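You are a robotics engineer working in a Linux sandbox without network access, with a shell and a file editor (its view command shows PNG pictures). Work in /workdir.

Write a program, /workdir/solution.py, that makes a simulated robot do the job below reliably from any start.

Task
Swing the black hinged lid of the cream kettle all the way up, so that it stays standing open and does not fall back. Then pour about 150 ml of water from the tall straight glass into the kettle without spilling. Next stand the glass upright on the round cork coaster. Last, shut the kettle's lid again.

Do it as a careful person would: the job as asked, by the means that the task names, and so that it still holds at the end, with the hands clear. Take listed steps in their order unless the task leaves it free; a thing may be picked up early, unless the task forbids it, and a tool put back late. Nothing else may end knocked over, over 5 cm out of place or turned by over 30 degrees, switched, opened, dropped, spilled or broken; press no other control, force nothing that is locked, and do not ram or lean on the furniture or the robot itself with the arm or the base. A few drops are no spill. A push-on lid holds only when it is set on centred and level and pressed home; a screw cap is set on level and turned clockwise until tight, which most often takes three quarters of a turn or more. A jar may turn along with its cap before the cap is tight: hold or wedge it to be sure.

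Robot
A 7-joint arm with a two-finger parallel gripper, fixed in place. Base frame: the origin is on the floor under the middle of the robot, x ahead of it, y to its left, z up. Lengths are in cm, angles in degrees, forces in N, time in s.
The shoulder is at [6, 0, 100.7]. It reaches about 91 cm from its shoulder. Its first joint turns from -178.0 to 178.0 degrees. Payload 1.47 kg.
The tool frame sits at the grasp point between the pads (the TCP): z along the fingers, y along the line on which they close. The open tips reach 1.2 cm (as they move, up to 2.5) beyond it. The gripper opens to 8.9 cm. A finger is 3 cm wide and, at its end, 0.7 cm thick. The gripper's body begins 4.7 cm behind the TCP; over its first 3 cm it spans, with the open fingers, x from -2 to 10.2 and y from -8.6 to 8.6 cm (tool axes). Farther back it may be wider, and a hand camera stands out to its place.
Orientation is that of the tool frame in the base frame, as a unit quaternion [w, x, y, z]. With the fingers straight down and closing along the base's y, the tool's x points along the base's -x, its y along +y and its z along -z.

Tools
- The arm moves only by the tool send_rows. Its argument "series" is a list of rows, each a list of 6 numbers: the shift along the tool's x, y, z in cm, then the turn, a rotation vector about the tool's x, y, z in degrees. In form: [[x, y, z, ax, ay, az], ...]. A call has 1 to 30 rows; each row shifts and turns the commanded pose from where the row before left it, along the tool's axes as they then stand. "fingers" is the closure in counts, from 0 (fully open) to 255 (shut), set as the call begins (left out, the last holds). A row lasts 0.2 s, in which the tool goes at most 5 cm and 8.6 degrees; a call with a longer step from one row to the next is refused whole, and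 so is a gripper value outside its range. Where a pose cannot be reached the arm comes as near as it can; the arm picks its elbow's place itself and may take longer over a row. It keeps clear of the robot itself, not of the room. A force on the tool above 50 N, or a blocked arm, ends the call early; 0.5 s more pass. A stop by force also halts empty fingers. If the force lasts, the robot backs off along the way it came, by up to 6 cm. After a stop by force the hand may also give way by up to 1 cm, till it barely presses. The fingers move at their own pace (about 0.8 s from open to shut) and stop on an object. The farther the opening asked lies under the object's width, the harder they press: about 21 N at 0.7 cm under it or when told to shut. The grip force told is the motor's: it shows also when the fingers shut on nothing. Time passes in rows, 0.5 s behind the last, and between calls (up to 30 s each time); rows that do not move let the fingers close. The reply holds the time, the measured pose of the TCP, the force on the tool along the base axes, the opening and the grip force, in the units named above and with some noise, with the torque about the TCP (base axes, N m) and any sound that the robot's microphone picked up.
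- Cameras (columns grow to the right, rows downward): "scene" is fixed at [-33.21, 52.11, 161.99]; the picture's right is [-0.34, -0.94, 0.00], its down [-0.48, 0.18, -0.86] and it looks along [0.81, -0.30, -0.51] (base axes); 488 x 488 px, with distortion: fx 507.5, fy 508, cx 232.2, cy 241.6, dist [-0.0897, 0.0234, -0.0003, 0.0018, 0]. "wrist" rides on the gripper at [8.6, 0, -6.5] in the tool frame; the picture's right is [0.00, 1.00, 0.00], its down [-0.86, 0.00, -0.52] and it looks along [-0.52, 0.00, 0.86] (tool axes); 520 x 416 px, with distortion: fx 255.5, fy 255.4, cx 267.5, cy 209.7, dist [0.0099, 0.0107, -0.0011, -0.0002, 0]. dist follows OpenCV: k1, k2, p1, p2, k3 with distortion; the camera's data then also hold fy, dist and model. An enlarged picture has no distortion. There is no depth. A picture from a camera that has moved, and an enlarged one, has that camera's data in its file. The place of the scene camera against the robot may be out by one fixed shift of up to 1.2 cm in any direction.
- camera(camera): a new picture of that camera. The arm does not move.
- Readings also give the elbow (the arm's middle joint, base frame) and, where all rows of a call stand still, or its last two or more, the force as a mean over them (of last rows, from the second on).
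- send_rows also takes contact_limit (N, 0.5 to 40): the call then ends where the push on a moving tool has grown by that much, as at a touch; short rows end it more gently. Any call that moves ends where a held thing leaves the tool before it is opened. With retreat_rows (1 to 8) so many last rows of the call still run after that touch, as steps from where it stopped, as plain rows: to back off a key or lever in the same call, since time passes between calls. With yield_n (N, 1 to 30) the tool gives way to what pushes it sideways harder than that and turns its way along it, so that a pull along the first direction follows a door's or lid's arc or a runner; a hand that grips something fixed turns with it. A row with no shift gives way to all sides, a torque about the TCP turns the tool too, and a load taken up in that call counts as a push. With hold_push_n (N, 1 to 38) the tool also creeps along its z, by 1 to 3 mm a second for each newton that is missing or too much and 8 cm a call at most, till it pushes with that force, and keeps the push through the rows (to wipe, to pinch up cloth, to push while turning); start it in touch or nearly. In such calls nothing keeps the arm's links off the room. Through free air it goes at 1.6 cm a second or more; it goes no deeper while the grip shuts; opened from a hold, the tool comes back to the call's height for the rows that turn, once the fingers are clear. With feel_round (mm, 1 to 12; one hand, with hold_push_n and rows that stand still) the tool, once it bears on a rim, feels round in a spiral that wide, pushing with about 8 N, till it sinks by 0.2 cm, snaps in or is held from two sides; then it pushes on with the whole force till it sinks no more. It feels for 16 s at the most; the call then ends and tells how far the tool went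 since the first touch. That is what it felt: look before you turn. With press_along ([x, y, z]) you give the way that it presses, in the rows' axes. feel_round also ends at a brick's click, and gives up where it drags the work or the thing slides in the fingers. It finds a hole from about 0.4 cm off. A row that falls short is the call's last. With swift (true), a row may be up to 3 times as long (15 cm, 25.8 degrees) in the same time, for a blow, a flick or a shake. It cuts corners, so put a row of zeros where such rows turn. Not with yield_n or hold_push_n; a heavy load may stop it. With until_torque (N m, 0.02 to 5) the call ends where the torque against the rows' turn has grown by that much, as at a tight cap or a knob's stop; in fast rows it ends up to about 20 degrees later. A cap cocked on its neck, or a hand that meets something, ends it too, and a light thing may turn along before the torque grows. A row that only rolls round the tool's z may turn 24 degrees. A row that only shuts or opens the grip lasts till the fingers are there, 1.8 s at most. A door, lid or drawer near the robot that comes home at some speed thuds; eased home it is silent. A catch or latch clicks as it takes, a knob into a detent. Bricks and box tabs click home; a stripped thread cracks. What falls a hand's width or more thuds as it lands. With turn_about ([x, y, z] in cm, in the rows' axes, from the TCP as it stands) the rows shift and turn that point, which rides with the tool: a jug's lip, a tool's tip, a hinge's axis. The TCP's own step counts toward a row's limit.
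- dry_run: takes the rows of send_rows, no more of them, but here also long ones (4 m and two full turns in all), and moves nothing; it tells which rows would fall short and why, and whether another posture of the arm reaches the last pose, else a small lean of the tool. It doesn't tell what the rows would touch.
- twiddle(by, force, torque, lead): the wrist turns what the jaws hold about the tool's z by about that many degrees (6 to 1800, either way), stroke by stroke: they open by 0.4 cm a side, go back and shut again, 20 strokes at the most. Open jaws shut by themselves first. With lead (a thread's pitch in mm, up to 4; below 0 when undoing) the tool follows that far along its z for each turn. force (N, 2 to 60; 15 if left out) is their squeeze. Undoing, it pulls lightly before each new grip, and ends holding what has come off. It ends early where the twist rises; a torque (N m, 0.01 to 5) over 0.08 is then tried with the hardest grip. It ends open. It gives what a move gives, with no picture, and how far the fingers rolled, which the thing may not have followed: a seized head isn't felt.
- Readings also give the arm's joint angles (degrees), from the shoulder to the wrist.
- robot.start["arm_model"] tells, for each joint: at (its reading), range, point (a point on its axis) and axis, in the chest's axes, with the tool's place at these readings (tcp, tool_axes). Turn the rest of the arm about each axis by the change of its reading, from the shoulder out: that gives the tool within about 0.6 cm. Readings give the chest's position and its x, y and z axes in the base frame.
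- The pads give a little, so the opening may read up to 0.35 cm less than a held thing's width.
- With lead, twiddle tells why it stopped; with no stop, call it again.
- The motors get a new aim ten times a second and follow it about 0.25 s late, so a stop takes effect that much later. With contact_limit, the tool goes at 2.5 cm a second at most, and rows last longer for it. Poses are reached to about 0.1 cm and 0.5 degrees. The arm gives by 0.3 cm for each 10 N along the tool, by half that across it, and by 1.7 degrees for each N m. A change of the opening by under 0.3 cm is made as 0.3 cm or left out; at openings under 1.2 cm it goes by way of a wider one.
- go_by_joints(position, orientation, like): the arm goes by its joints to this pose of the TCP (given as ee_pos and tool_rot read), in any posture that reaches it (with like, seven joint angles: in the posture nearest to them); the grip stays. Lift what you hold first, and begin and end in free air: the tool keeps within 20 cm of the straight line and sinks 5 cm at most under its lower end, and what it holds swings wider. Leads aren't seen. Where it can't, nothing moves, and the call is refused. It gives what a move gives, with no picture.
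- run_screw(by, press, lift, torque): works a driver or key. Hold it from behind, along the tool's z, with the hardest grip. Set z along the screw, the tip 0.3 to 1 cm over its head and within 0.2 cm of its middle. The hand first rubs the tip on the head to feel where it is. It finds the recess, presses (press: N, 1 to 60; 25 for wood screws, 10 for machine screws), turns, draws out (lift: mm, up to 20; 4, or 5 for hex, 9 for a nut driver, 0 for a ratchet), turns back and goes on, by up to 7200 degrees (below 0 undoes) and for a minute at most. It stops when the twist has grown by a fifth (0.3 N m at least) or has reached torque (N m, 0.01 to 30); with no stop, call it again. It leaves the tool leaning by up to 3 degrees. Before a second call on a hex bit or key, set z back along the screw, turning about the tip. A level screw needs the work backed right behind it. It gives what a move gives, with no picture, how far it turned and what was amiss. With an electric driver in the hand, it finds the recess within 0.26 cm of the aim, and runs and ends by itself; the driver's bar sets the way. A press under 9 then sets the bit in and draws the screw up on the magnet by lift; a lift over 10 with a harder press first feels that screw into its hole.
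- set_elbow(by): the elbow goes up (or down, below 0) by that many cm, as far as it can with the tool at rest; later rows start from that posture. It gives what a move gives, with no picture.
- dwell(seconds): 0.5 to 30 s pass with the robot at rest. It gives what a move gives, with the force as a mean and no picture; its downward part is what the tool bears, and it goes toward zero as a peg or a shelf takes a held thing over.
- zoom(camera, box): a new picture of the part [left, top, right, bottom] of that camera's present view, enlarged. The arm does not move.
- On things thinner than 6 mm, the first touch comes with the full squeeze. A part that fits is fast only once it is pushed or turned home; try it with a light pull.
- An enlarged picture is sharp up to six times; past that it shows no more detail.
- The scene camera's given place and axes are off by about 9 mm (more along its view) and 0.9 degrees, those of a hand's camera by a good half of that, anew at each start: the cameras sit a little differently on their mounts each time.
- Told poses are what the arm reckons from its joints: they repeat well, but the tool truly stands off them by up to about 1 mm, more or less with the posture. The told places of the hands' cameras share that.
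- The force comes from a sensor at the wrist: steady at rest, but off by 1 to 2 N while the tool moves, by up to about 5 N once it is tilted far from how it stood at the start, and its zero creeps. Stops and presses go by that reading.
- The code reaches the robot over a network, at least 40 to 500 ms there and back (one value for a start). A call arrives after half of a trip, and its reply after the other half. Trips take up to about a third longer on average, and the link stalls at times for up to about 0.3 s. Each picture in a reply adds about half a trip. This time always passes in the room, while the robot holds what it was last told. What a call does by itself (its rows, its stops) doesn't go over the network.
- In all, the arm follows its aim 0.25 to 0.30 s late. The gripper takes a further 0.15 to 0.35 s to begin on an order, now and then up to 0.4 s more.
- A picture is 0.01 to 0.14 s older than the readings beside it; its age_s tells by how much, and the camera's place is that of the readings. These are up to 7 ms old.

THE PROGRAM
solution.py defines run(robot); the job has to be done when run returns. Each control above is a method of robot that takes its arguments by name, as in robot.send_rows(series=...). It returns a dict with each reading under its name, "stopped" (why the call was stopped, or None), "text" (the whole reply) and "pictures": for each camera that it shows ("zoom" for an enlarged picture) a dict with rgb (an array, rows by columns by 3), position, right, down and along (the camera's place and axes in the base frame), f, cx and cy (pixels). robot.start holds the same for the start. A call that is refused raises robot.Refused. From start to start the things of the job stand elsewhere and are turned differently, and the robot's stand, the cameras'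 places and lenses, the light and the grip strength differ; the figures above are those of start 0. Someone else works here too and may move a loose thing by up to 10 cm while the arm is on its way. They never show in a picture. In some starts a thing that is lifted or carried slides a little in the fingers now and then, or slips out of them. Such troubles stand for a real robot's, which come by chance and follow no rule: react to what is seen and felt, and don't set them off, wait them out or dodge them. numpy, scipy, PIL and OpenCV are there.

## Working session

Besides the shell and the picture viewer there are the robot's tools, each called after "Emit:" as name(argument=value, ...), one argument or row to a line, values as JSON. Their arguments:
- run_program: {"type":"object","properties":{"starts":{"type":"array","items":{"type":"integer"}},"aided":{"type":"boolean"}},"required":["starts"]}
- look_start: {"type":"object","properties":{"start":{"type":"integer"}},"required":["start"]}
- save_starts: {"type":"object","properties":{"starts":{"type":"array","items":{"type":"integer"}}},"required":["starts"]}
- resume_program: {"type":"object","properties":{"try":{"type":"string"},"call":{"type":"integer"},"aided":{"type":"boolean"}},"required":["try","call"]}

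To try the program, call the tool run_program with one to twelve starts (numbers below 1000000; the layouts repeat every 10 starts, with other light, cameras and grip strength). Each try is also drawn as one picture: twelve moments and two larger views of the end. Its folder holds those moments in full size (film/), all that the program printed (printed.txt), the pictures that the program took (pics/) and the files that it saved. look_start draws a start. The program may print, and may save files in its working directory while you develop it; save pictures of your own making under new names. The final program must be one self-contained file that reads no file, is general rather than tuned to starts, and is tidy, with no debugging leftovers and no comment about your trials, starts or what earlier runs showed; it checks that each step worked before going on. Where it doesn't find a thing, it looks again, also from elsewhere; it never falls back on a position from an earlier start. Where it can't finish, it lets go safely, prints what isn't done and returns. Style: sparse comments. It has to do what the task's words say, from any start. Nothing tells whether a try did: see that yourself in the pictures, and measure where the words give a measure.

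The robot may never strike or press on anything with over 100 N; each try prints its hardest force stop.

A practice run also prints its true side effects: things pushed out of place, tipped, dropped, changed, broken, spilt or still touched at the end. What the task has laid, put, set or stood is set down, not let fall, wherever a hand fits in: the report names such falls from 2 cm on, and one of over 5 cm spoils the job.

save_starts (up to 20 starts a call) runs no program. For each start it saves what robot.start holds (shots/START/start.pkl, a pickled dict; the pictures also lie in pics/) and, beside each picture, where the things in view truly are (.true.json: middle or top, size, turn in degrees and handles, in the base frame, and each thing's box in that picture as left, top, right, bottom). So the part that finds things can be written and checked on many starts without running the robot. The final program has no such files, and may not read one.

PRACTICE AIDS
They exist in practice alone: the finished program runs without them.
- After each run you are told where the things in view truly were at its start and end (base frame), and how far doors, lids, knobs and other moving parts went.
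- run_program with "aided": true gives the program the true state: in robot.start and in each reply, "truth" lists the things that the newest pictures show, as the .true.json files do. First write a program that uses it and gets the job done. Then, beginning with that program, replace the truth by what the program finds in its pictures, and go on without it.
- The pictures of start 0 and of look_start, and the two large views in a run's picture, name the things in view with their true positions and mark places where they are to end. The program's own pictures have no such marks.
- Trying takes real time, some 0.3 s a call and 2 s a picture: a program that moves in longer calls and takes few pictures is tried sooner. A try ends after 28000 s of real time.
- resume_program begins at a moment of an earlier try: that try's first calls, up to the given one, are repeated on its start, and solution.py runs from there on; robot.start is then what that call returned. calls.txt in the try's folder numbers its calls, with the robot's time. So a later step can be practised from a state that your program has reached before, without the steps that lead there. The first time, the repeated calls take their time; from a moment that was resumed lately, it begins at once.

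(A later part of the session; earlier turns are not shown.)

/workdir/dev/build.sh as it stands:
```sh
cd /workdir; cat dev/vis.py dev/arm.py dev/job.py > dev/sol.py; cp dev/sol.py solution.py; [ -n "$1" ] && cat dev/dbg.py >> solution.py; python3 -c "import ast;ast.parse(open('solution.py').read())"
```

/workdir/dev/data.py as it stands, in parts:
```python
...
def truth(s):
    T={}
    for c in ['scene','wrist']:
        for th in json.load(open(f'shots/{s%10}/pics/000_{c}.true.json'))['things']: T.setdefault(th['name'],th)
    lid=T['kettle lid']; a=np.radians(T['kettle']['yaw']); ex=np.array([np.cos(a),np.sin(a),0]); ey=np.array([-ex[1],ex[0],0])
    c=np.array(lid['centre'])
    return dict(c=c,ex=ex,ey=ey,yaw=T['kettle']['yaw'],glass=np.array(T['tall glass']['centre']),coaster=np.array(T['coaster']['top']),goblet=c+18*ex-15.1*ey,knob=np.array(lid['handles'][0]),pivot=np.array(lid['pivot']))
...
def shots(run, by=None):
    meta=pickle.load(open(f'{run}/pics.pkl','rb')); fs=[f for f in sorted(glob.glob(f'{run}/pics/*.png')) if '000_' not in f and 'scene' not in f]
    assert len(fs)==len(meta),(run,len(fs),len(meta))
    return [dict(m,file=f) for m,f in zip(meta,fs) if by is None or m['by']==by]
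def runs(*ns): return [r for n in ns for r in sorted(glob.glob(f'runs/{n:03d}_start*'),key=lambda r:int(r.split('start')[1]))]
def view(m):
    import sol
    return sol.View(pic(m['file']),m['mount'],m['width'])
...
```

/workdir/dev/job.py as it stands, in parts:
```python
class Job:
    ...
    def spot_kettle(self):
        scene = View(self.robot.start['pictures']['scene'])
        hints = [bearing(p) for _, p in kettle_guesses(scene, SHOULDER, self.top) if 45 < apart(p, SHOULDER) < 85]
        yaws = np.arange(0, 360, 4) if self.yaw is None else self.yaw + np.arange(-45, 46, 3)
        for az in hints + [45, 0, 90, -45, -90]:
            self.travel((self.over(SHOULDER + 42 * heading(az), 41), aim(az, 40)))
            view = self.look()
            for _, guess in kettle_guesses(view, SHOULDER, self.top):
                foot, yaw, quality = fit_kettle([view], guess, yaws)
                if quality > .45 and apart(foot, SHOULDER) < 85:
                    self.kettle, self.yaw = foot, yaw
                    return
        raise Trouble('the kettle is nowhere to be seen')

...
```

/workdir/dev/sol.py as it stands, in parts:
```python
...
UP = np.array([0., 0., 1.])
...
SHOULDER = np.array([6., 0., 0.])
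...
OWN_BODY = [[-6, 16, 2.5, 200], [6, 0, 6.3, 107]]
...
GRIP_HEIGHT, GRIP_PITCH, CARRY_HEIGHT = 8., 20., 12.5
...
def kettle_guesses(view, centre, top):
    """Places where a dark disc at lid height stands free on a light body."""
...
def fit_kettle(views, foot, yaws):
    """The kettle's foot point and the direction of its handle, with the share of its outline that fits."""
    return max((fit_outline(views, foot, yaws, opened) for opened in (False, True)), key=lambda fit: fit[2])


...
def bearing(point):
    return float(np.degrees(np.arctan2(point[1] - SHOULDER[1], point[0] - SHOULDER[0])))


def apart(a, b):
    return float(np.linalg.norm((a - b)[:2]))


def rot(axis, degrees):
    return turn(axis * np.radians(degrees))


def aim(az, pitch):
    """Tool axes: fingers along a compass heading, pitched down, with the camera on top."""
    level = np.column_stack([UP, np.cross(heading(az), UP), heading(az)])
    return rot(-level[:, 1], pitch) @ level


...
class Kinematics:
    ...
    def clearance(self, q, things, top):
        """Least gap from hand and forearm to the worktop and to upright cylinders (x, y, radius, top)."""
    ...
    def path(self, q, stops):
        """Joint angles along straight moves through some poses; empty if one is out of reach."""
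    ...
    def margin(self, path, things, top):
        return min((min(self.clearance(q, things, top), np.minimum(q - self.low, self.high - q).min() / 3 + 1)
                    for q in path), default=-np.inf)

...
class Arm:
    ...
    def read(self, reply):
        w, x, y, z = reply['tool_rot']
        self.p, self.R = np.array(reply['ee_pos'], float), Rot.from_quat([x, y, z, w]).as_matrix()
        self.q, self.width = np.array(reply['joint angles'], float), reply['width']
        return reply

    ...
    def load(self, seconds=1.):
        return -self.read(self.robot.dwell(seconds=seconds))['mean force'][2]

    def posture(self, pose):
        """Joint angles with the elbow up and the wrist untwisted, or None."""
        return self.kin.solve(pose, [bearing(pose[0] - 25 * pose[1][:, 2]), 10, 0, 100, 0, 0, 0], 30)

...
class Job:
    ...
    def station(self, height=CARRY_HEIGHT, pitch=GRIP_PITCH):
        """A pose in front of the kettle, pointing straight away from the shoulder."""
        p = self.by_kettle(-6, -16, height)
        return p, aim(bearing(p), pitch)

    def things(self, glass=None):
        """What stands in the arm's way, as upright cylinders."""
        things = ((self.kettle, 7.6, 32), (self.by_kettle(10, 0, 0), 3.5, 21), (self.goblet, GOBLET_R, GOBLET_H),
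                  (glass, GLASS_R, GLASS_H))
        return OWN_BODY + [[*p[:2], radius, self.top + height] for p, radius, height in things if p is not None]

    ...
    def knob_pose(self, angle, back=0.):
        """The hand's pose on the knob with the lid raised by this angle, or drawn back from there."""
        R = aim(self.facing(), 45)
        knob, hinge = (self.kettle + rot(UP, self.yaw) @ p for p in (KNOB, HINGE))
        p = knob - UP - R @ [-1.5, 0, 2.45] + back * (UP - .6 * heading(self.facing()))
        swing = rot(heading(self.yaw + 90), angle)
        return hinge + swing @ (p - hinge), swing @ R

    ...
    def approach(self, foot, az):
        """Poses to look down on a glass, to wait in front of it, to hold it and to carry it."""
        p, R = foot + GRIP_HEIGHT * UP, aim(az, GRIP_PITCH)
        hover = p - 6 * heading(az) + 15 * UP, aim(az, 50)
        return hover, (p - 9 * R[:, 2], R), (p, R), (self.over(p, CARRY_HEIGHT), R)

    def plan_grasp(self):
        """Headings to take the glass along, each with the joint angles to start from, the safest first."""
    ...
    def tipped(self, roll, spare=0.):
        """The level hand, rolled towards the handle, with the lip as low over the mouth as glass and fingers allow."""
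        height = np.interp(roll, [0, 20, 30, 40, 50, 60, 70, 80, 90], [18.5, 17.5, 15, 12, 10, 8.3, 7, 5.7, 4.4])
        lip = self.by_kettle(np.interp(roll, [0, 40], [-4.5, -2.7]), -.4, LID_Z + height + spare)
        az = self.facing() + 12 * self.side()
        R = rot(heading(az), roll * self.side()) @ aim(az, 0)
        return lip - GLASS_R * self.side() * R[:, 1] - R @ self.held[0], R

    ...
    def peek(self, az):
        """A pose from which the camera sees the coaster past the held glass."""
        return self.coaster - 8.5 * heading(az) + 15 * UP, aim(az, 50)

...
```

View /tmp/m.png

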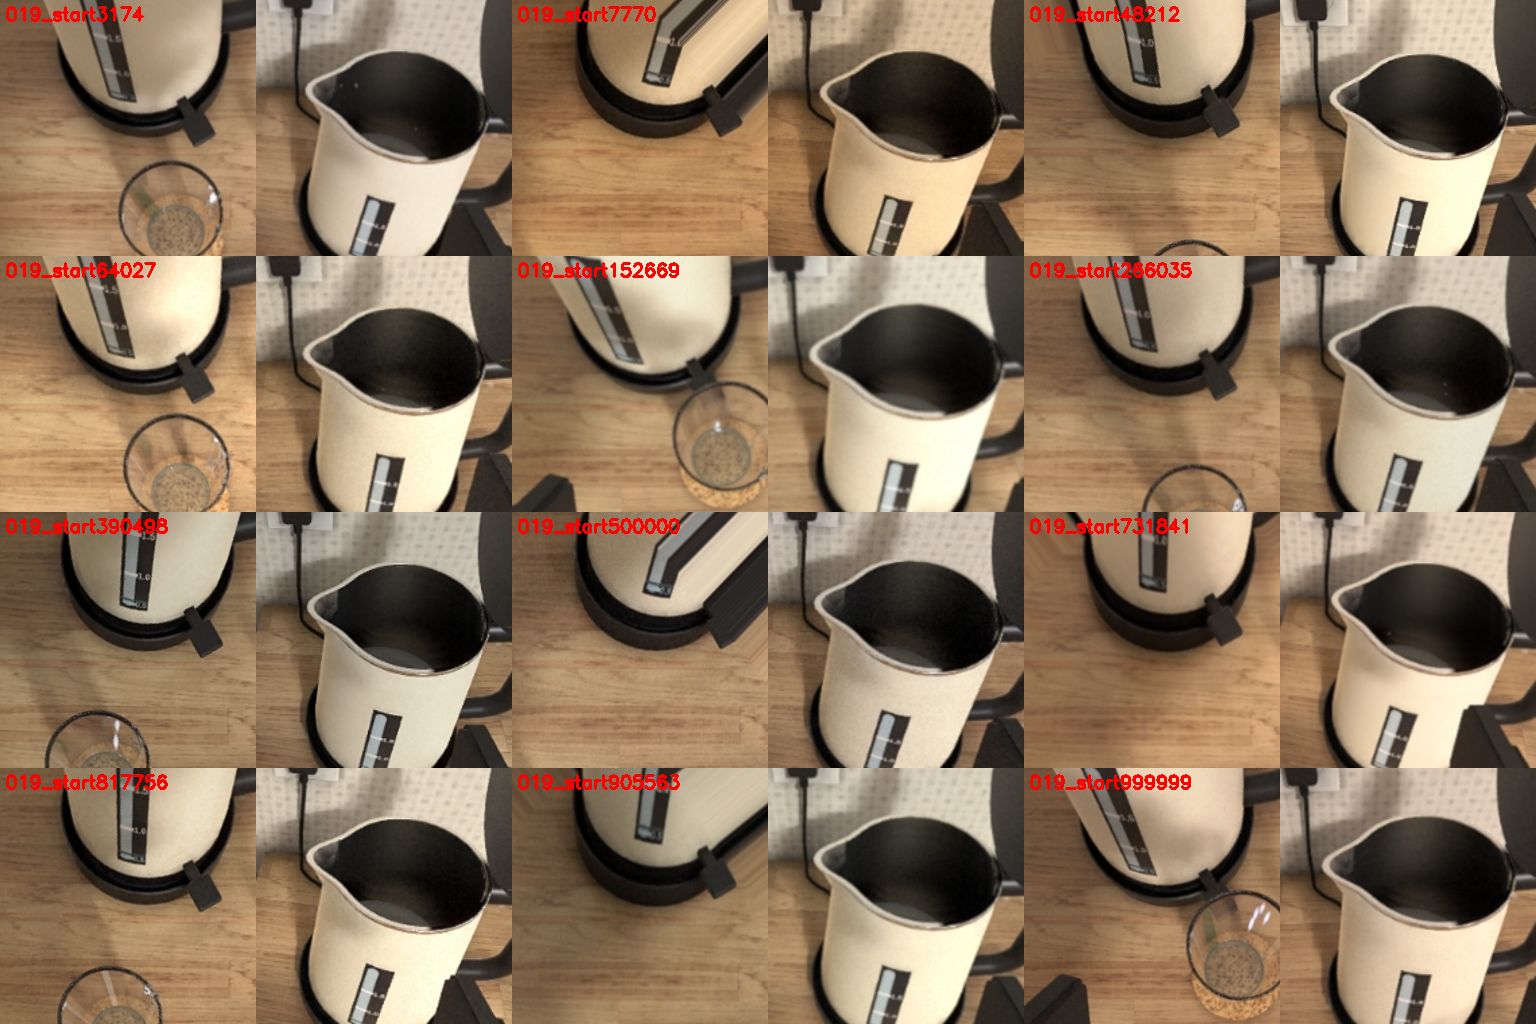

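```bash
cd /workdir; sh dev/build.sh; sed -n 8,16p runs/019_start999999/log.txt | cut -c1-150; grep -B8 -A6 '^\[by_joints\] \[ 78.   4. -30' runs/019_*/log.txt | cut -c1-230; cat > dev/t30.py <<'E'
import sys; sys.path.insert(0,'/workdir/dev')
from sol import *
from data import *
from multiprocessing import Pool
def one(r):
    T=truth(int(r.split('start')[1])); O=T['c']-.37*T['ex']; out=[]
    m=[m for m in shots(r) if m['by']=='spot_kettle'][0]
    v=view(m); G=kettle_guesses(v,SHOULDER,91.)
    for s,g in G:
        f,y,q=fit_kettle([v],g,np.arange(0,360,4)); f2,y2,q2=fit_kettle([v],f,y+np.arange(-15,16,3))
        out.append((r,s,apart(g,O),q,apart(f,O),(y-T['yaw']+180)%360-180,q2,apart(f2,O),(y2-T['yaw']+180)%360-180))
    return out
if __name__=='__main__':
    R=sum(Pool(2).map(one,runs(13,14,17,18,19)),[])
    for x in sorted(R,key=lambda x:x[3])[:14]: print(x[0],np.array(x[1:]))
    a=np.array([x[1:] for x in R]); g=a[a[:,1]<5]; print(len(a),len(g)); print(g.min(0),g.max(0),sep='\n')
E
python3 dev/t30.py
```

```text
PIC 3 spot_kettle
[by_joints] [ 45. -37.  -0. 115.  -0.  52.   0.]  18.30 
PIC 4 spot_kettle
[fit_kettle] 1 [58.95 41.6  91.  ] 314.66 0.55
[by_joints] [ 38. -21.  -0.  92.  -0.  79.   0.]  21.00 
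PIC 5 survey
[by_joints] [ 39. -21.  -0.  92.  -0.  79.  65.] [-3.  0.  2. -0.  1.  0. -1.] 25.30 
PIC 6 survey
[by_joints] [ 38. -21.   0.  92.   0.  79. -65.]  32.80 
runs/019_start3174/log.txt-[find_ring] 1 0.84 [  9.63  44.78 105.99]
runs/019_start3174/log.txt-[find_ring] 1 0.99 [  9.67  44.74 106.59]
runs/019_start3174/log.txt-[find_coaster] 2 0.86 [10.36 44.07 91.69]
runs/019_start3174/log.txt-[by_joints] [ 97. -33.   0. 145.   0.  -2.  -0.]  169.50 
runs/019_start3174/log.txt-PIC 24 lid_is_up
runs/019_start3174/log.txt-[lid_stands] True
runs/019_start3174/log.txt-[route] DETOUR [ 57. -14. -15. 123.  43.  42. -10.]
runs/019_start3174/log.txt-[by_joints] [ 57. -14. -15. 123.  43.  42. -10.]  172.90 
runs/019_start3174/log.txt:[by_joints] [ 78.   4. -30. 101.  87.  86. -20.] [-16.  -0.  17.  -0.  -1.  -1.   0.] 176.10 
runs/019_start3174/log.txt-[follow] True 3 [ 63.  13. -11.  93.  89.  81. -22.] err [-0.04 -0.01  0.01] 177.90 [-4.5, -3.6, 1.4] [-0.11, -0.2, -0.82] 4.02  
runs/019_start3174/log.txt-[follow] True 2 [ 66.  13.  -8.  94.  90.  77. -22.] err [ 0.13 -0.07  0.03] 178.90 [-4.4, -3.4, 1.4] [-0.12, -0.19, -0.8] 4.02  
runs/019_start3174/log.txt-[follow] True 7 [ 68.  14.  -6.  94.  91.  73. -22.] err [-0.07  0.02 -0.  ] 181.00 [-4.1, -3.6, 1.6] [-0.13, -0.21, -0.79] 4.02  
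runs/019_start3174/log.txt-[grip] 0.00 2.42 [-5.9, -4.5, -1.9] 
runs/019_start3174/log.txt-[follow] True 30 [ 87.   1.   4. 102.  -3.  30.   4.] err [ 0.3  -0.04  0.79] 190.80 [2.9, -2.9, -1.6] [-0.05, -0.07, -0.15] 2.38  
runs/019_start3174/log.txt-[grip] 3.70 3.63 [-1.2, -1.9, 2.0] click
runs/019_start999999 [ 1.77  1.75  0.41  1.38 -0.81  0.41  1.37 -0.73]
runs/019_start152669 [ 1.75  0.81  0.6   0.66 -0.65  0.6   0.66 -0.58]
runs/014_start20 [ 1.77  1.26  0.62  0.62 -1.73  0.55  0.61 -1.67]
runs/013_start11 [ 1.8   0.97  0.64  1.01 -0.78  0.66  1.01 -0.75]
runs/018_start11 [1.79 0.97 0.69 0.9  0.71 0.69 0.91 0.43]
runs/018_start17 [1.73 0.85 0.71 0.87 0.72 0.69 0.87 0.96]
runs/014_start28 [1.78 0.87 0.72 0.19 0.96 0.72 0.19 0.88]
runs/017_start25 [ 1.74  0.27  0.76  0.77 -0.31  0.78  0.77 -0.21]
runs/017_start28 [1.81 0.87 0.76 0.15 0.37 0.74 0.14 0.36]
runs/014_start24 [1.81 0.16 0.79 0.46 0.67 0.79 0.45 0.77]
runs/014_start25 [ 1.69  1.26  0.79  0.96 -1.71  0.79  0.96 -1.6 ]
runs/014_start26 [1.76 0.27 0.79 0.54 1.87 0.79 0.55 1.75]
runs/017_start24 [1.81 0.16 0.83 0.38 1.09 0.81 0.38 1.06]
runs/013_start12 [1.79 0.25 0.84 0.12 0.93 0.84 0.12 0.84]
41 41
[ 1.68  0.16  0.41  0.01 -1.73  0.41  0.02 -1.67]
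[1.81 1.75 1.   1.4  1.87 1.   1.4  1.75]
```

```bash
cd /workdir; cat > dev/t30.py <<'E'
import sys; sys.path.insert(0,'/workdir/dev')
from sol import *
from data import *
from multiprocessing import Pool
def one(r):
    T=truth(int(r.split('start')[1])); O=T['c']-.37*T['ex']; out=[]
    for m in [m for m in shots(r) if m['by']=='spot_kettle'][1:4]:
        v=view(m); G=kettle_guesses(v,SHOULDER,m['top'])
        if not G: out.append((r,0,0,0,0,0))
        for s,g in G:
            f,y,q=fit_kettle([v],g,np.arange(0,360,4))
            out.append((r,s,apart(g,O),q,apart(f,O),(y-T['yaw']+180)%360-180))
    return out
if __name__=='__main__':
    R=sum(Pool(2).map(one,runs(13,14,17,18,19)),[])
    for x in R: print(x[0],np.array(x[1:]))
E
python3 dev/t30.py
```

```text
runs/014_start21 [2.03 0.27 0.95 0.62 4.24]
runs/014_start21 [2.   1.09 0.91 0.19 1.12]
runs/017_start21 [2.05 0.27 0.9  0.03 0.05]
runs/017_start21 [2.06 0.27 0.9  0.18 0.01]
runs/017_start21 [2.05 0.27 0.91 0.12 0.13]
runs/017_start23 [1.96 0.27 0.86 0.25 0.77]
runs/017_start28 [2.   0.66 0.9  0.54 2.95]
runs/017_start32 [1.79 0.78 0.86 0.44 2.71]
runs/018_start11 [ 2.04  0.27  0.9   0.14 -0.01]
runs/018_start17 [1.94 0.81 0.88 0.33 2.29]
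runs/019_start390498 [1.77 0.66 0.97 1.09 0.73]
runs/019_start999999 [0 0 0 0 0]
runs/019_start999999 [0 0 0 0 0]
runs/019_start999999 [ 1.72  1.72  0.55  1.62 -0.34]
```

```bash
cd /workdir; python3 - <<'E'
j=open('dev/job.py').read()
j=j.replace('''            for _, guess in kettle_guesses(view, SHOULDER, self.top):
                foot, yaw, quality = fit_kettle([view], guess, yaws)
                if quality > .45 and apart(foot, SHOULDER) < 85:''','''            for score, guess in kettle_guesses(view, SHOULDER, self.top):
                foot, yaw, quality = fit_kettle([view], guess, yaws)
                if score * quality > .5 and apart(foot, SHOULDER) < 85:''')
open('dev/job.py','w').write(j)
E
cat > dev/margins.py <<'E'
import sys,re; sys.path.insert(0,'/workdir/dev')
from data import *
from collections import defaultdict
D=defaultdict(list)
num=lambda s:[float(x) for x in re.findall(r'-?\d+\.?\d*',s)]
for r in runs(*map(int,sys.argv[1:])):
    T=truth(int(r.split('start')[1])); by='';k=0; O=T['c']-.37*T['ex']; first=True
    for l in open(r+'/log.txt'):
        if l.startswith('PIC'): by=l.split()[2]; k=0; continue
        n=num(l.split(']',1)[1]) if ']' in l else []
        if l.startswith('[calibrate]'): D['agree'].append(n[-1]); D['top'].append(n[-2])
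        if l.startswith('[fit_kettle] 7'): D['kettle q'].append(n[-1]); D['kettle err'].append(np.hypot(n[1]-O[0],n[2]-O[1])); D['yaw err'].append((n[4]-T['yaw']+180)%360-180)
        if l.startswith('[find_ring]'): D[f'ring {by} {k}'].append(n[1]); k+=1
        if l.startswith('[find_coaster]'): D[f'coaster {by}'].append(n[1]); D[f'coaster err {by}'].append(np.hypot(n[2]-T['coaster'][0],n[3]-T['coaster'][1]))
        if l.startswith('[find_water]'): D['water q'].append(n[-1])
        if l.startswith('[grip] 0.00'): D['grip knob' if n[1]<4 else 'grip glass'].append(n[1])
for k,v in D.items(): v=np.sort(v); print(f'{k:28s}{len(v):4d}',v[:4],np.median(v).round(2),v[-3:])
E
python3 dev/margins.py 13 14 19
```

```text
agree                         29 [739. 815. 838. 849.] 1102.0 [1471. 1500. 1629.]
top                           29 [90.81 90.87 90.9  90.9 ] 90.96 [91.11 91.15 91.17]
kettle q                      27 [0.67 0.69 0.69 0.69] 0.73 [0.82 0.82 0.84]
kettle err                    27 [0.03 0.04 0.04 0.06] 0.14 [0.26 0.29 0.33]
yaw err                       27 [-0.08  0.08  0.13  0.15] 0.55 [1.08 1.12 1.13]
ring survey 0                 29 [0.7  0.7  0.72 0.72] 0.83 [0.88 0.91 0.93]
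coaster survey                29 [0.96 0.96 0.97 0.98] 1.0 [1. 1. 1.]
coaster err survey            29 [0.11 0.14 0.15 0.17] 0.37 [0.66 0.73 1.01]
ring survey 1                 29 [0.47 0.53 0.53 0.54] 0.67 [0.8  0.81 0.81]
ring survey 2                 29 [-0. -0. -0. -0.] 0.05 [0.12 0.15 0.15]
grip knob                     54 [2.34 2.34 2.35 2.35] 2.36 [2.41 2.42 2.42]
ring hover_over_glass 0       29 [0.81 0.82 0.85 0.9 ] 0.97 [1. 1. 1.]
ring hover_over_glass 1       29 [0.   0.   0.03 0.06] 0.24 [0.4  0.41 0.44]
ring take_glass 0             29 [0.31 0.34 0.37 0.37] 0.51 [0.67 0.82 0.82]
ring take_glass 1             17 [0.   0.   0.12 0.13] 0.2 [0.3  0.32 0.41]
grip glass                    29 [6.04 6.08 6.08 6.08] 6.12 [6.2 6.2 6.2]
water q                       85 [0.54 0.55 0.55 0.57] 0.77 [1. 1. 1.]
coaster carry_to_coaster      27 [0.89 0.89 0.89 0.91] 0.96 [0.99 0.99 0.99]
coaster err carry_to_coaster  27 [0.01 0.08 0.11 0.12] 0.29 [0.58 0.59 0.86]
ring back_off 0               27 [0.42 0.43 0.46 0.47] 0.7 [0.91 0.91 0.93]
ring back_off 1               27 [0.88 0.89 0.9  0.9 ] 0.99 [1. 1. 1.]
coaster back_off              27 [0.67 0.72 0.75 0.76] 0.86 [0.9  0.91 0.93]
coaster err back_off          27 [0.47 0.48 0.5  0.54] 0.79 [1.3  1.54 1.64]
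```

```bash
cd /workdir; sh dev/build.sh; cat dev/t25.py | head -40; python3 - <<'E'
import sys; sys.path.insert(0,'/workdir/dev')
from sol import *
from data import *
for k in range(10):
    T=truth(k); A=np.array([T['ex'],T['ey']]); c=T['c']
    print(k,T['yaw'],'shoulder',A@(SHOULDER-c),'origin',A@(-c),'glass',A@(T['glass']-c),'coaster',A@(T['coaster']-c),'gap %.1f'%apart(T['glass'],T['coaster']),'r %.0f %.0f'%(apart(T['glass'],SHOULDER),apart(T['coaster'],SHOULDER)))
E
```

```text
import sys; sys.path.insert(0,'dev')
from t24 import *
def pose(j,f,h,lx,ly=0,off=12):
    az=j.facing()+off; R=rot(heading(az),f)@aim(az,0)
    return j.by_kettle(lx,ly,LID_Z+h)-GLASS_R*R[:,1]-R@j.held[0],R
j=job(0)
for off,lx,ly in ((12,-2.8,0),(12,-2.4,0),(12,-2.8,-.6),(18,-2.6,0),(6,-2.6,0)):
    out=[]
    for f in range(0,91,10):
        for h in np.arange(20,1,-.1):
            g=gaps(j,pose(j,f,h,lx,ly,off))
            if min(g[1],g[3])<2: break
        out.append(f'{h+.1:.1f}({g[0]:.1f})')
    print(off,lx,ly,*out)
F=[0,20,30,40,50,60,70,80,90]; HH=[18.5,17.3,15,12.3,10,8.2,6.8,5.5,4.3]
def tp(j,f,spare=0): return pose(j,f,np.interp(f,F,HH)+spare,np.interp(f,[0,40],[-4.5,-2.7]))
for k in range(10):
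    j=job(k); kin=j.arm.kin; T=truth(k); j.glass=j.over(T['glass'],0); j.goblet=j.over(T['goblet'],0); j.arm.q=j.arm.posture(j.station(30))
    az,q=j.plan_grasp()[0]; hv,rd,gr,lf=j.approach(j.glass,az); q=kin.path(q,[rd,gr,lf,j.station(LOW)])[-1]; q0=q
    lev=lambda h:(j.station(h)[0],aim(bearing(j.station(h)[0]),0))
    A=between(j.station(LOW),lev(24),2,2.5); B=between(lev(24),lev(33),2)+between(lev(33),tp(j,0),2); C=[tp(j,f) for f in 82*eased(40)]
    D=C[::-1]+B[::-1]+A[::-1]; out=[]; cl=[]; j6=[]
    for ph in (A,B,C,D):
        Q=sim(kin,q,ph); q=Q[-1]; out.append(f'{np.abs(np.diff(Q,axis=0)).max():2.0f}'+str(q.round().astype(int))); j6.append(Q[:,5].max())
        cl+=[kin.clearance(x,OWN_BODY+[[*j.goblet[:2],4.3,108]],91) for x in Q]
    g=np.array([gaps(j,ps) for ps in A+B+C])
    print(k,q0.round().astype(int),*out,round(max(j6)),round(min(cl),1),*([g.min(0).round(1),g.argmin(0)-len(A+B)] if k<2 else []))
0 -45.0 shoulder [ -2.26 -65.62] origin [ -6.51 -69.86] glass [ -7.71 -16.76] coaster [-12.52 -31.61] gap 15.6 r 49 36
1 -45.0 shoulder [  2.69 -70.57] origin [ -1.56 -74.81] glass [ -4.24 -22.49] coaster [ -2.97 -36.91] gap 14.5 r 49 34
2 -90.0 shoulder [ -6.6 -63.9] origin [ -6.6 -69.9] glass [-10.9 -21.6] coaster [  3.2 -29.8] gap 16.3 r 43 35
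3 -45.0 shoulder [ -2.26 -65.62] origin [ -6.51 -69.86] glass [  3.39 -17.68] coaster [ -7.78 -37.48] gap 22.7 r 48 29
4 0.0 shoulder [ -0.5 -64.9] origin [ -6.5 -64.9] glass [ -7.6 -22.3] coaster [  3.3 -20.2] gap 11.1 r 43 45
5 -45.0 shoulder [ -2.26 -65.62] origin [ -6.51 -69.86] glass [ -7.21 -21.5 ] coaster [  3.54 -25.46] gap 11.5 r 44 41
6 -45.0 shoulder [  2.69 -70.57] origin [ -1.56 -74.81] glass [-15.2 -16.9] coaster [ -2.9  -23.83] gap 14.1 r 57 47
7 -45.0 shoulder [ -7.35 -65.62] origin [-11.6  -69.86] glass [-15.63 -22.13] coaster [  3.89 -20.44] gap 19.6 r 44 47
8 -45.0 shoulder [ -2.33 -70.64] origin [ -6.58 -74.88] glass [ -7.14 -38.25] coaster [ -3.89 -23.97] gap 14.6 r 33 47
9 -45.0 shoulder [ -7.35 -65.62] origin [-11.6  -69.86] glass [ -3.61 -37.41] coaster [  7.14 -16.48] gap 23.5 r 28 51
```

```bash
cd /workdir; cat > dev/t31.py <<'E'
import sys,pickle; sys.path.insert(0,'/workdir/dev')
from sol import *
from multiprocessing import Pool
np.set_printoptions(precision=1, suppress=True, linewidth=200)
st=pickle.load(open('shots/3/start.pkl','rb'))
class Rb: start=st
def one(seed):
    rng=np.random.default_rng(seed)
    yaw=rng.choice([0,-45,-45,-90]); o=np.array([rng.choice([-11.6,-6.5,-1.5]),rng.choice([-65,-70,-75]),0])
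    A=rot(UP,yaw); c=-A@o+91*UP
    while True:
        g,k=[np.array([rng.uniform(-17,8),rng.uniform(-39,-16),0]) for _ in range(2)]
        if apart(g,k)>10.5 and apart(g,np.array([18,-15,0]))>10 and min(apart(c+A@g,SHOULDER),apart(c+A@k,SHOULDER))>25: break
    j=Job(Rb); j.kettle=c-.37*A[:,0]; j.yaw=float(yaw); j.glass=c+A@g; j.coaster=c+A@k+.6*UP; j.goblet=c+A@[18,-15.1,0]; kin=j.arm.kin
    res=dict(seed=seed,yaw=yaw,o=o[:2],g=g[:2],k=k[:2],r=np.array([apart(j.glass,SHOULDER),apart(j.coaster,SHOULDER)]))
    q=j.arm.posture(j.knob_pose(0,6))
    lid=[] if q is None else kin.path(q,[j.knob_pose(a) for a in (0,20,40,60,82)])
    res['lid']=kin.margin(lid,OWN_BODY,91)
    j.arm.q=j.arm.posture(j.station(30))
    opts=j.plan_grasp(); res['n']=len(opts)
    if not opts: return res
    az,q=opts[0]; hv,rd,gr,lf=j.approach(j.glass,az)
    a=kin.path(q,[rd]); b=kin.path(a[-1],[gr,lf,j.station()]) if a else []
    res['grasp']=min(kin.margin(a,j.things(j.glass),91),kin.margin(b,j.things(),91)); res['off']=az-bearing(j.glass)
    if not b: return res
    R=aim(0,GRIP_PITCH); j.held=R.T@(7*UP),R.T@UP
    up=[j.station(24,0),j.station(33,0)]+[j.tipped(f) for f in (0,20,40,60,82)]
    p=kin.path(b[-1],up+up[::-1]+[j.station()]); res['pour']=kin.margin(p,OWN_BODY+[[*j.goblet[:2],4.3,108]],91)
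    if not p: return res
    j.arm.q=p[-1]; best=-9
    for offset in range(-60,61,10):
        az=bearing(j.coaster)+offset; hv,rd,gr,lf=j.approach(j.coaster,az)
        best=max(best,kin.margin(kin.path(j.arm.q,[lf,j.peek(az),lf,gr,rd,hv]),j.things(),91))
    res['place']=best
    return res
if __name__=='__main__':
    R=Pool(2).map(one,range(int(sys.argv[1])))
    pickle.dump(R,open('/tmp/mc.pkl','wb'))
    for k in('lid','grasp','pour','place'):
        v=np.array([r.get(k,-9) for r in R]); print(k,np.sort(v)[:25])
    for r in R:
        if min(r.get(k,-9) for k in('lid','grasp','pour','place'))<0: print({k:(np.round(v,1).tolist()) for k,v in r.items()})
E
time OMP_NUM_THREADS=1 python3 dev/t31.py 300
```

```text
lid [2.4 2.4 2.4 2.4 2.7 2.7 2.7 2.7 2.7 2.7 2.7 2.7 2.7 2.7 2.7 2.7 2.9 2.9 2.9 2.9 2.9 2.9 2.9 2.9 4.2]
grasp [-9.  -9.  -9.  -9.  -9.  -9.  -9.  -9.  -9.  -9.  -9.  -9.  -9.  -9.  -9.  -9.  -9.  -9.   0.4  0.6  0.6  0.6  0.9  1.   1. ]
pour [-9.  -9.  -9.  -9.  -9.  -9.  -9.  -9.  -9.  -9.  -9.  -9.  -9.  -9.  -9.  -9.  -9.  -9.  -5.  -3.  -2.9 -2.6 -2.5 -2.4 -2.3]
place [-9.  -9.  -9.  -9.  -9.  -9.  -9.  -9.  -9.  -9.  -9.  -9.  -9.  -9.  -9.  -9.  -9.  -9.  -9.  -5.  -2.  -0.7 -0.5 -0.4 -0.1]
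{'seed': 0, 'yaw': -90, 'o': [-6.5, -70.0], 'g': [-16.0, -38.6], 'k': [3.3, -18.0], 'r': [27.1, 47.0], 'lid': 14.1, 'n': 0}
{'seed': 2, 'yaw': -90, 'o': [-11.6, -65.0], 'g': [3.4, -36.9], 'k': [-2.0, -22.2], 'r': [26.7, 38.0], 'lid': 11.2, 'n': 0}
{'seed': 3, 'yaw': -90, 'o': [-11.6, -65.0], 'g': [3.0, -25.6], 'k': [-14.6, -29.0], 'r': [36.5, 30.1], 'lid': 11.2, 'n': 9, 'grasp': 3.5, 'off': 50.0, 'pour': -1.2, 'place': 3.0}
{'seed': 10, 'yaw': -90, 'o': [-1.5, -65.0], 'g': [3.6, -31.2], 'k': [-2.6, -21.7], 'r': [28.2, 37.3], 'lid': 10.9, 'n': 2, 'grasp': 1.7, 'off': 50.0, 'pour': -2.9, 'place': 4.2}
{'seed': 14, 'yaw': 0, 'o': [-1.5, -70.0], 'g': [1.7, -37.5], 'k': [-0.8, -22.1], 'r': [32.6, 48.2], 'lid': 2.7, 'n': 5, 'grasp': 1.0, 'off': 30.0, 'pour': -2.2, 'place': 0.0}
{'seed': 18, 'yaw': -90, 'o': [-6.5, -65.0], 'g': [-9.2, -22.1], 'k': [5.7, -18.6], 'r': [37.0, 42.2], 'lid': 10.8, 'n': 9, 'grasp': 3.5, 'off': 40.0, 'pour': -0.3, 'place': 2.2}
{'seed': 27, 'yaw': 0, 'o': [-1.5, -65.0], 'g': [-14.0, -31.6], 'k': [6.3, -20.8], 'r': [38.2, 44.2], 'lid': 2.4, 'n': 4, 'grasp': 0.6, 'off': 40.0, 'pour': -0.0, 'place': 0.5}
{'seed': 28, 'yaw': -45, 'o': [-1.5, -65.0], 'g': [7.1, -31.1], 'k': [-12.6, -27.0], 'r': [30.0, 37.0], 'lid': 12.0, 'n': 5, 'grasp': 2.0, 'off': 60.0, 'pour': -0.6, 'place': 0.9}
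{'seed': 29, 'yaw': -90, 'o': [-11.6, -70.0], 'g': [-4.0, -32.9], 'k': [-13.8, -38.5], 'r': [32.0, 25.6], 'lid': 14.9, 'n': 10, 'grasp': 3.6, 'off': 40.0, 'pour': 3.9, 'place': -5.0}
{'seed': 37, 'yaw': 0, 'o': [-1.5, -70.0], 'g': [7.5, -37.5], 'k': [-12.4, -36.5], 'r': [32.6, 37.5], 'lid': 2.7, 'n': 5, 'grasp': 0.9, 'off': 30.0, 'pour': -2.5, 'place': -0.7}
{'seed': 39, 'yaw': -90, 'o': [-6.5, -65.0], 'g': [-13.6, -32.0], 'k': [-2.5, -20.8], 'r': [28.0, 38.4], 'lid': 10.8, 'n': 2, 'grasp': 1.7, 'off': 50.0, 'pour': -1.1, 'place': 4.2}
{'seed': 47, 'yaw': 0, 'o': [-1.5, -70.0], 'g': [-5.4, -36.6], 'k': [7.2, -31.6], 'r': [34.8, 38.5], 'lid': 2.7, 'n': 5, 'grasp': 1.0, 'off': 30.0, 'pour': -0.6, 'place': 0.9}
{'seed': 52, 'yaw': -90, 'o': [-6.5, -65.0], 'g': [7.6, -37.5], 'k': [-4.8, -29.6], 'r': [25.7, 29.5], 'lid': 10.8, 'n': 0}
{'seed': 54, 'yaw': -45, 'o': [-11.6, -65.0], 'g': [-0.3, -36.0], 'k': [6.2, -17.6], 'r': [25.7, 45.3], 'lid': 12.5, 'n': 0}
{'seed': 56, 'yaw': -45, 'o': [-1.5, -70.0], 'g': [7.5, -22.3], 'k': [-3.4, -33.6], 'r': [43.7, 32.8], 'lid': 12.0, 'n': 12, 'grasp': 3.6, 'off': -20.0, 'pour': 8.1, 'place': -2.0}
{'seed': 75, 'yaw': -45, 'o': [-11.6, -65.0], 'g': [6.2, -17.2], 'k': [4.7, -38.7], 'r': [45.6, 25.1], 'lid': 12.5, 'n': 10, 'grasp': 3.3, 'off': -20.0, 'pour': -5.0, 'place': -9}
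{'seed': 77, 'yaw': 0, 'o': [-1.5, -70.0], 'g': [3.0, -36.9], 'k': [-7.7, -20.8], 'r': [33.1, 50.7], 'lid': 2.7, 'n': 5, 'grasp': 1.0, 'off': 30.0, 'pour': -2.3, 'place': -0.1}
{'seed': 78, 'yaw': -45, 'o': [-6.5, -65.0], 'g': [4.3, -33.3], 'k': [0.8, -22.7], 'r': [28.2, 38.2], 'lid': 12.4, 'n': 2, 'grasp': 1.3, 'off': 50.0, 'pour': -2.6, 'place': -0.5}
{'seed': 86, 'yaw': -90, 'o': [-6.5, -65.0], 'g': [-1.6, -30.4], 'k': [-7.8, -20.7], 'r': [29.0, 38.3], 'lid': 10.8, 'n': 6, 'grasp': 1.7, 'off': 60.0, 'pour': -2.2, 'place': 4.2}
{'seed': 89, 'yaw': -90, 'o': [-6.5, -65.0], 'g': [-4.6, -17.2], 'k': [5.3, -33.2], 'r': [41.8, 28.4], 'lid': 10.8, 'n': 11, 'grasp': 3.5, 'off': 40.0, 'pour': -0.0, 'place': 3.3}
{'seed': 90, 'yaw': -45, 'o': [-6.5, -65.0], 'g': [5.9, -36.2], 'k': [-9.1, -30.6], 'r': [25.8, 31.0], 'lid': 12.4, 'n': 0}
{'seed': 100, 'yaw': -90, 'o': [-1.5, -65.0], 'g': [7.5, -32.5], 'k': [-1.3, -25.6], 'r': [28.0, 33.4], 'lid': 10.9, 'n': 2, 'grasp': 1.7, 'off': 50.0, 'pour': -3.0, 'place': 3.6}
{'seed': 117, 'yaw': 0, 'o': [-1.5, -65.0], 'g': [0.4, -30.0], 'k': [-12.5, -26.2], 'r': [35.2, 42.4], 'lid': 2.4, 'n': 5, 'grasp': 0.4, 'off': 50.0, 'pour': -1.0, 'place': -0.4}
{'seed': 119, 'yaw': -45, 'o': [-1.5, -70.0], 'g': [-2.9, -38.6], 'k': [-3.0, -16.5], 'r': [27.7, 49.6], 'lid': 12.0, 'n': 0}
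{'seed': 122, 'yaw': -90, 'o': [-1.5, -65.0], 'g': [-7.6, -34.2], 'k': [3.6, -27.4], 'r': [25.5, 32.0], 'lid': 10.9, 'n': 0}
{'seed': 125, 'yaw': -45, 'o': [-1.5, -65.0], 'g': [-7.2, -34.9], 'k': [-14.5, -21.1], 'r': [27.7, 43.3], 'lid': 12.0, 'n': 0}
{'seed': 126, 'yaw': -45, 'o': [-11.6, -65.0], 'g': [2.5, -36.6], 'k': [-14.4, -27.9], 'r': [26.0, 33.6], 'lid': 12.5, 'n': 0}
{'seed': 129, 'yaw': -45, 'o': [-6.5, -65.0], 'g': [5.9, -31.7], 'k': [3.5, -21.1], 'r': [30.2, 40.0], 'lid': 12.4, 'n': 6, 'grasp': 2.1, 'off': 60.0, 'pour': -1.0, 'place': 0.9}
{'seed': 131, 'yaw': -45, 'o': [-6.5, -65.0], 'g': [-3.7, -35.6], 'k': [-15.0, -16.3], 'r': [25.2, 46.2], 'lid': 12.4, 'n': 0}
{'seed': 132, 'yaw': -90, 'o': [-11.6, -65.0], 'g': [-3.5, -17.4], 'k': [7.3, -32.3], 'r': [42.4, 32.7], 'lid': 11.2, 'n': 12, 'grasp': 3.5, 'off': 40.0, 'pour': -0.1, 'place': 3.7}
{'seed': 137, 'yaw': -45, 'o': [-1.5, -65.0], 'g': [-2.8, -31.1], 'k': [-15.3, -27.7], 'r': [30.2, 37.7], 'lid': 12.0, 'n': 4, 'grasp': 2.6, 'off': 40.0, 'pour': -0.1, 'place': 1.4}
{'seed': 145, 'yaw': -45, 'o': [-6.5, -65.0], 'g': [4.8, -34.2], 'k': [5.0, -23.3], 'r': [27.5, 38.1], 'lid': 12.4, 'n': 0}
{'seed': 150, 'yaw': -45, 'o': [-11.6, -70.0], 'g': [3.6, -36.5], 'k': [-9.3, -31.8], 'r': [31.2, 34.0], 'lid': 12.8, 'n': 8, 'grasp': 3.2, 'off': 40.0, 'pour': -0.1, 'place': 2.9}
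{'seed': 156, 'yaw': -90, 'o': [-11.6, -65.0], 'g': [6.9, -29.3], 'k': [-13.9, -18.9], 'r': [35.0, 40.1], 'lid': 11.2, 'n': 9, 'grasp': 3.4, 'off': 60.0, 'pour': -1.3, 'place': 4.2}
{'seed': 163, 'yaw': -45, 'o': [-1.5, -65.0], 'g': [-7.8, -37.1], 'k': [-4.3, -18.6], 'r': [25.9, 42.8], 'lid': 12.0, 'n': 0}
{'seed': 164, 'yaw': -45, 'o': [-11.6, -65.0], 'g': [-7.8, -35.3], 'k': [-12.6, -16.8], 'r': [25.5, 44.3], 'lid': 12.5, 'n': 0}
{'seed': 166, 'yaw': -90, 'o': [-1.5, -65.0], 'g': [0.6, -33.7], 'k': [6.6, -23.5], 'r': [25.4, 36.4], 'lid': 10.9, 'n': 0}
{'seed': 174, 'yaw': -45, 'o': [-1.5, -65.0], 'g': [6.1, -29.5], 'k': [-14.2, -26.6], 'r': [31.4, 38.1], 'lid': 12.0, 'n': 6, 'grasp': 2.5, 'off': 60.0, 'pour': -0.0, 'place': 1.5}
{'seed': 175, 'yaw': -45, 'o': [-6.5, -65.0], 'g': [3.1, -33.8], 'k': [-10.7, -31.5], 'r': [27.5, 30.4], 'lid': 12.4, 'n': 0}
{'seed': 179, 'yaw': -90, 'o': [-1.5, -65.0], 'g': [6.3, -25.1], 'k': [-16.8, -20.6], 'r': [34.7, 41.3], 'lid': 10.9, 'n': 9, 'grasp': 3.5, 'off': 50.0, 'pour': -2.4, 'place': 4.2}
{'seed': 182, 'yaw': -90, 'o': [-11.6, -65.0], 'g': [-2.7, -33.2], 'k': [-0.3, -16.6], 'r': [27.3, 43.9], 'lid': 11.2, 'n': 0}
{'seed': 191, 'yaw': 0, 'o': [-1.5, -65.0], 'g': [-14.5, -29.8], 'k': [-2.2, -23.2], 'r': [40.0, 42.3], 'lid': 2.4, 'n': 5, 'grasp': 0.6, 'off': 30.0, 'pour': -0.0, 'place': 0.5}
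{'seed': 194, 'yaw': -90, 'o': [-1.5, -65.0], 'g': [-10.4, -27.9], 'k': [-5.4, -17.0], 'r': [32.3, 42.2], 'lid': 10.9, 'n': 9, 'grasp': 3.6, 'off': 50.0, 'pour': -0.3, 'place': 4.2}
{'seed': 213, 'yaw': 0, 'o': [-6.5, -70.0], 'g': [4.2, -37.0], 'k': [-10.4, -37.9], 'r': [33.3, 33.6], 'lid': 4.2, 'n': 5, 'grasp': 2.3, 'off': 40.0, 'pour': -0.7, 'place': 1.1}
{'seed': 215, 'yaw': -90, 'o': [-1.5, -65.0], 'g': [-5.6, -25.7], 'k': [4.9, -31.3], 'r': [33.6, 28.4], 'lid': 10.9, 'n': 9, 'grasp': 3.6, 'off': 50.0, 'pour': -0.8, 'place': 3.3}
{'seed': 216, 'yaw': -90, 'o': [-1.5, -65.0], 'g': [-8.2, -25.3], 'k': [-0.3, -16.7], 'r': [34.4, 42.3], 'lid': 10.9, 'n': 9, 'grasp': 3.6, 'off': 40.0, 'pour': -0.7, 'place': 4.1}
{'seed': 239, 'yaw': -90, 'o': [-11.6, -65.0], 'g': [3.9, -37.6], 'k': [-14.6, -28.1], 'r': [26.4, 31.1], 'lid': 11.2, 'n': 0}
{'seed': 260, 'yaw': -90, 'o': [-1.5, -65.0], 'g': [-4.4, -26.0], 'k': [-15.7, -29.9], 'r': [33.2, 32.4], 'lid': 10.9, 'n': 9, 'grasp': 3.6, 'off': 50.0, 'pour': -1.1, 'place': 3.7}
{'seed': 261, 'yaw': -45, 'o': [-6.5, -70.0], 'g': [5.1, -34.8], 'k': [1.9, -21.4], 'r': [31.8, 44.6], 'lid': 12.4, 'n': 7, 'grasp': 3.5, 'off': 40.0, 'pour': -0.9, 'place': 3.2}
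{'seed': 263, 'yaw': -90, 'o': [-6.5, -65.0], 'g': [-6.9, -29.4], 'k': [5.7, -30.7], 'r': [29.6, 30.8], 'lid': 10.8, 'n': 7, 'grasp': 2.4, 'off': 50.0, 'pour': -1.9, 'place': 3.8}
{'seed': 274, 'yaw': -45, 'o': [-1.5, -65.0], 'g': [-3.0, -36.4], 'k': [-13.5, -23.0], 'r': [25.0, 41.1], 'lid': 12.0, 'n': 0}
{'seed': 278, 'yaw': -45, 'o': [-1.5, -70.0], 'g': [3.1, -37.6], 'k': [-2.1, -22.2], 'r': [28.2, 43.8], 'lid': 12.0, 'n': 1, 'grasp': 1.7, 'off': 50.0, 'pour': -0.2, 'place': 3.3}
{'seed': 284, 'yaw': 0, 'o': [-6.5, -70.0], 'g': [3.4, -34.3], 'k': [-9.6, -18.3], 'r': [35.9, 52.5], 'lid': 4.2, 'n': 5, 'grasp': 2.3, 'off': 30.0, 'pour': -0.4, 'place': 1.5}
{'seed': 285, 'yaw': -45, 'o': [-11.6, -70.0], 'g': [7.0, -38.0], 'k': [-9.0, -18.1], 'r': [31.3, 47.7], 'lid': 12.8, 'n': 8, 'grasp': 3.3, 'off': 40.0, 'pour': -1.9, 'place': 3.2}
{'seed': 292, 'yaw': -90, 'o': [-1.5, -65.0], 'g': [1.3, -19.6], 'k': [-10.7, -33.1], 'r': [39.5, 27.5], 'lid': 10.9, 'n': 10, 'grasp': 3.2, 'off': 40.0, 'pour': -0.9, 'place': 2.2}
real	0m43.496s
user	1m25.351s
sys	0m0.057s
```

```bash
cd /workdir; cat > dev/t32.py <<'E'
import sys; sys.path.insert(0,'/workdir/dev')
src=open('/workdir/dev/t31.py').read().split("if __name__")[0].replace("    if not p: return res","""    names=['mast','base','goblet']; TH=OWN_BODY+[[*j.goblet[:2],4.3,108]]
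    print(seed,'start',b[-1].round())
    for i,n in enumerate(names):
        m=[kin.clearance(x,[TH[i]],0) for x in p]; print('  ',n,round(min(m),1),np.argmin(m),len(p),p[np.argmin(m)].round())
    m=[np.minimum(x-kin.low,kin.high-x).min() for x in p]; print('   limits',round(min(m)),p[np.argmin(m)].round(), 'natural',j.arm.posture(j.station()).round())
    return""")
exec(src)
for s in (10,14,100,75,179,285,3): one(s)
E
python3 dev/t32.py; grep -A22 'PIC.*take_glass' runs/019_start999999/log.txt | grep follow | cut -c1-100;  grep -B8 'tip_glass\]' runs/019_start999999/log.txt | grep follow | cut -c1-100
```

```text
10 start [-50. -33.  39. 169. -39. -46.  42.]
   mast -2.9 38 45 [-44. -44.  22. 153. -52. -45.  60.]
   base 4.9 1 45 [-50. -35.  38. 169. -37. -49.  42.]
   goblet 11.6 44 45 [-54. -34.  42. 168. -41. -48.  45.]
   limits 12 [-50. -33.  39. 169. -39. -46.  42.] natural [  7. -25.   0. 172.   0. -37.  -0.]
14 start [ 51.  -1.  50. 149.  -1. -39.   2.]
   mast -2.2 42 47 [ 28. -17.  64. 144. -13. -50.  24.]
   base 13.5 0 47 [ 51.  -1.  50. 149.  -1. -39.   2.]
   goblet 11.0 0 47 [ 51.  -1.  50. 149.  -1. -39.   2.]
   limits 32 [ 51.  -1.  50. 149.  -1. -39.   2.] natural [101.  -1.  -0. 149.   0. -39.  -0.]
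100 start [-55. -35.  42. 168. -41. -48.  46.]
   mast -3.0 6 45 [-44. -44.  22. 153. -52. -45.  60.]
   base 5.2 1 45 [-54. -37.  41. 168. -39. -51.  46.]
   goblet 11.6 0 45 [-55. -35.  42. 168. -41. -48.  46.]
   limits 13 [-55. -35.  42. 168. -41. -48.  46.] natural [  7. -25.   0. 172.   0. -37.  -0.]
75 start [ 65. -22. -16. 169.  13. -39. -14.]
   mast -5.0 37 45 [ 152.   44. -143.  146.  -51.  -54.   69.]
   base 4.9 0 45 [ 65. -22. -16. 169.  13. -39. -14.]
   goblet 12.0 11 45 [103.  11. -77. 118. -44. -45.  46.]
   limits 12 [ 65. -22. -16. 169.  13. -39. -14.] natural [ 44. -21.   0. 169.   0. -38.  -0.]
179 start [-44. -31.  35. 169. -35. -44.  37.]
   mast -2.4 38 45 [-38. -43.  19. 154. -49. -42.  55.]
   base 4.6 1 45 [-44. -33.  34. 169. -33. -47.  37.]
   goblet 11.6 44 45 [-48. -32.  38. 169. -38. -45.  41.]
   limits 12 [-44. -31.  35. 169. -35. -44.  37.] natural [  7. -25.   0. 172.   0. -37.  -0.]
285 start [-20. -19.  54. 158. -23. -43.  28.]
   mast -1.9 40 46 [-21. -34.  43. 148. -35. -48.  50.]
   base 10.0 0 46 [-20. -19.  54. 158. -23. -43.  28.]
   goblet 12.6 0 46 [-20. -19.  54. 158. -23. -43.  28.]
   limits 23 [-20. -19.  54. 158. -23. -43.  28.] natural [ 44. -10.   0. 160.   0. -40.  -0.]
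3 start [-55. -30.  33. 170. -33. -43.  35.]
   mast -1.2 39 46 [-46. -42.  16. 155. -46. -39.  50.]
   base 4.5 1 46 [-55. -32.  32. 169. -32. -47.  35.]
   goblet 12.1 11 46 [-46.   2.  27. 120. -49. -43.  39.]
   limits 11 [-55. -30.  33. 170. -33. -43.  35.] natural [ -7. -25.   0. 172.   0. -38.  -0.]
[follow] True 14 [ -23.    2.    4.  158. -112.  -77.   21.] err [0.05 0.06 0.02] 107.40 [0.1, -0.3,
[follow] True 9 [ -22.   -6.    4.  154. -113.  -82.   32.] err [ 0.06  0.03 -0.  ] 113.90 [0.1, -0.
[follow] True 17 [ -6. -14.  44. 159. -15. -41.  18.] err [-0.01 -0.03 -0.11] 121.20 [-0.4, 0.4, -5.
[follow] True 13 [ -8. -19.  44. 156. -11. -55.  19.] err [-0.09  0.06  0.05] 127.70 [-0.3, 0.6, -5.
[follow] True 7 [  2. -28.  26. 147. -29. -39.  35.] err [ 0.02  0.07 -0.1 ] 131.00 [-0.4, 0.7, -6.0
[follow] True 13 [  4.  11.  35. 113. -36. -35.  24.] err [ 0.05 -0.07  0.02] 134.50 [0.0, 0.3, -5.8
[follow] True 89 [ -8.  15.  53. 121. -20. -39.  82.] err [ 0.   -0.03 -0.05] 154.40 [-0.4, 0.5, -4.
[follow] True 45 [ -1.  11.  39. 110. -39. -33.  27.] err [-0.03 -0.02  0.1 ] 164.90 [-0.1, 0.7, -4.
[follow] True 13 [ -0. -29.  27. 147. -32. -39.  39.] err [-0.04  0.03  0.03] 168.20 [-0.4, 0.5, -4.
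[follow] True 7 [-12. -20.  46. 156. -13. -55.  22.] err [ 0.03 -0.01  0.03] 170.30 [-0.3, 0.7, -4.5
[follow] True 12 [-13. -15.  49. 159. -18. -42.  21.] err [ 0.1  -0.03 -0.04] 173.50 [-0.4, 0.6, -4.
```

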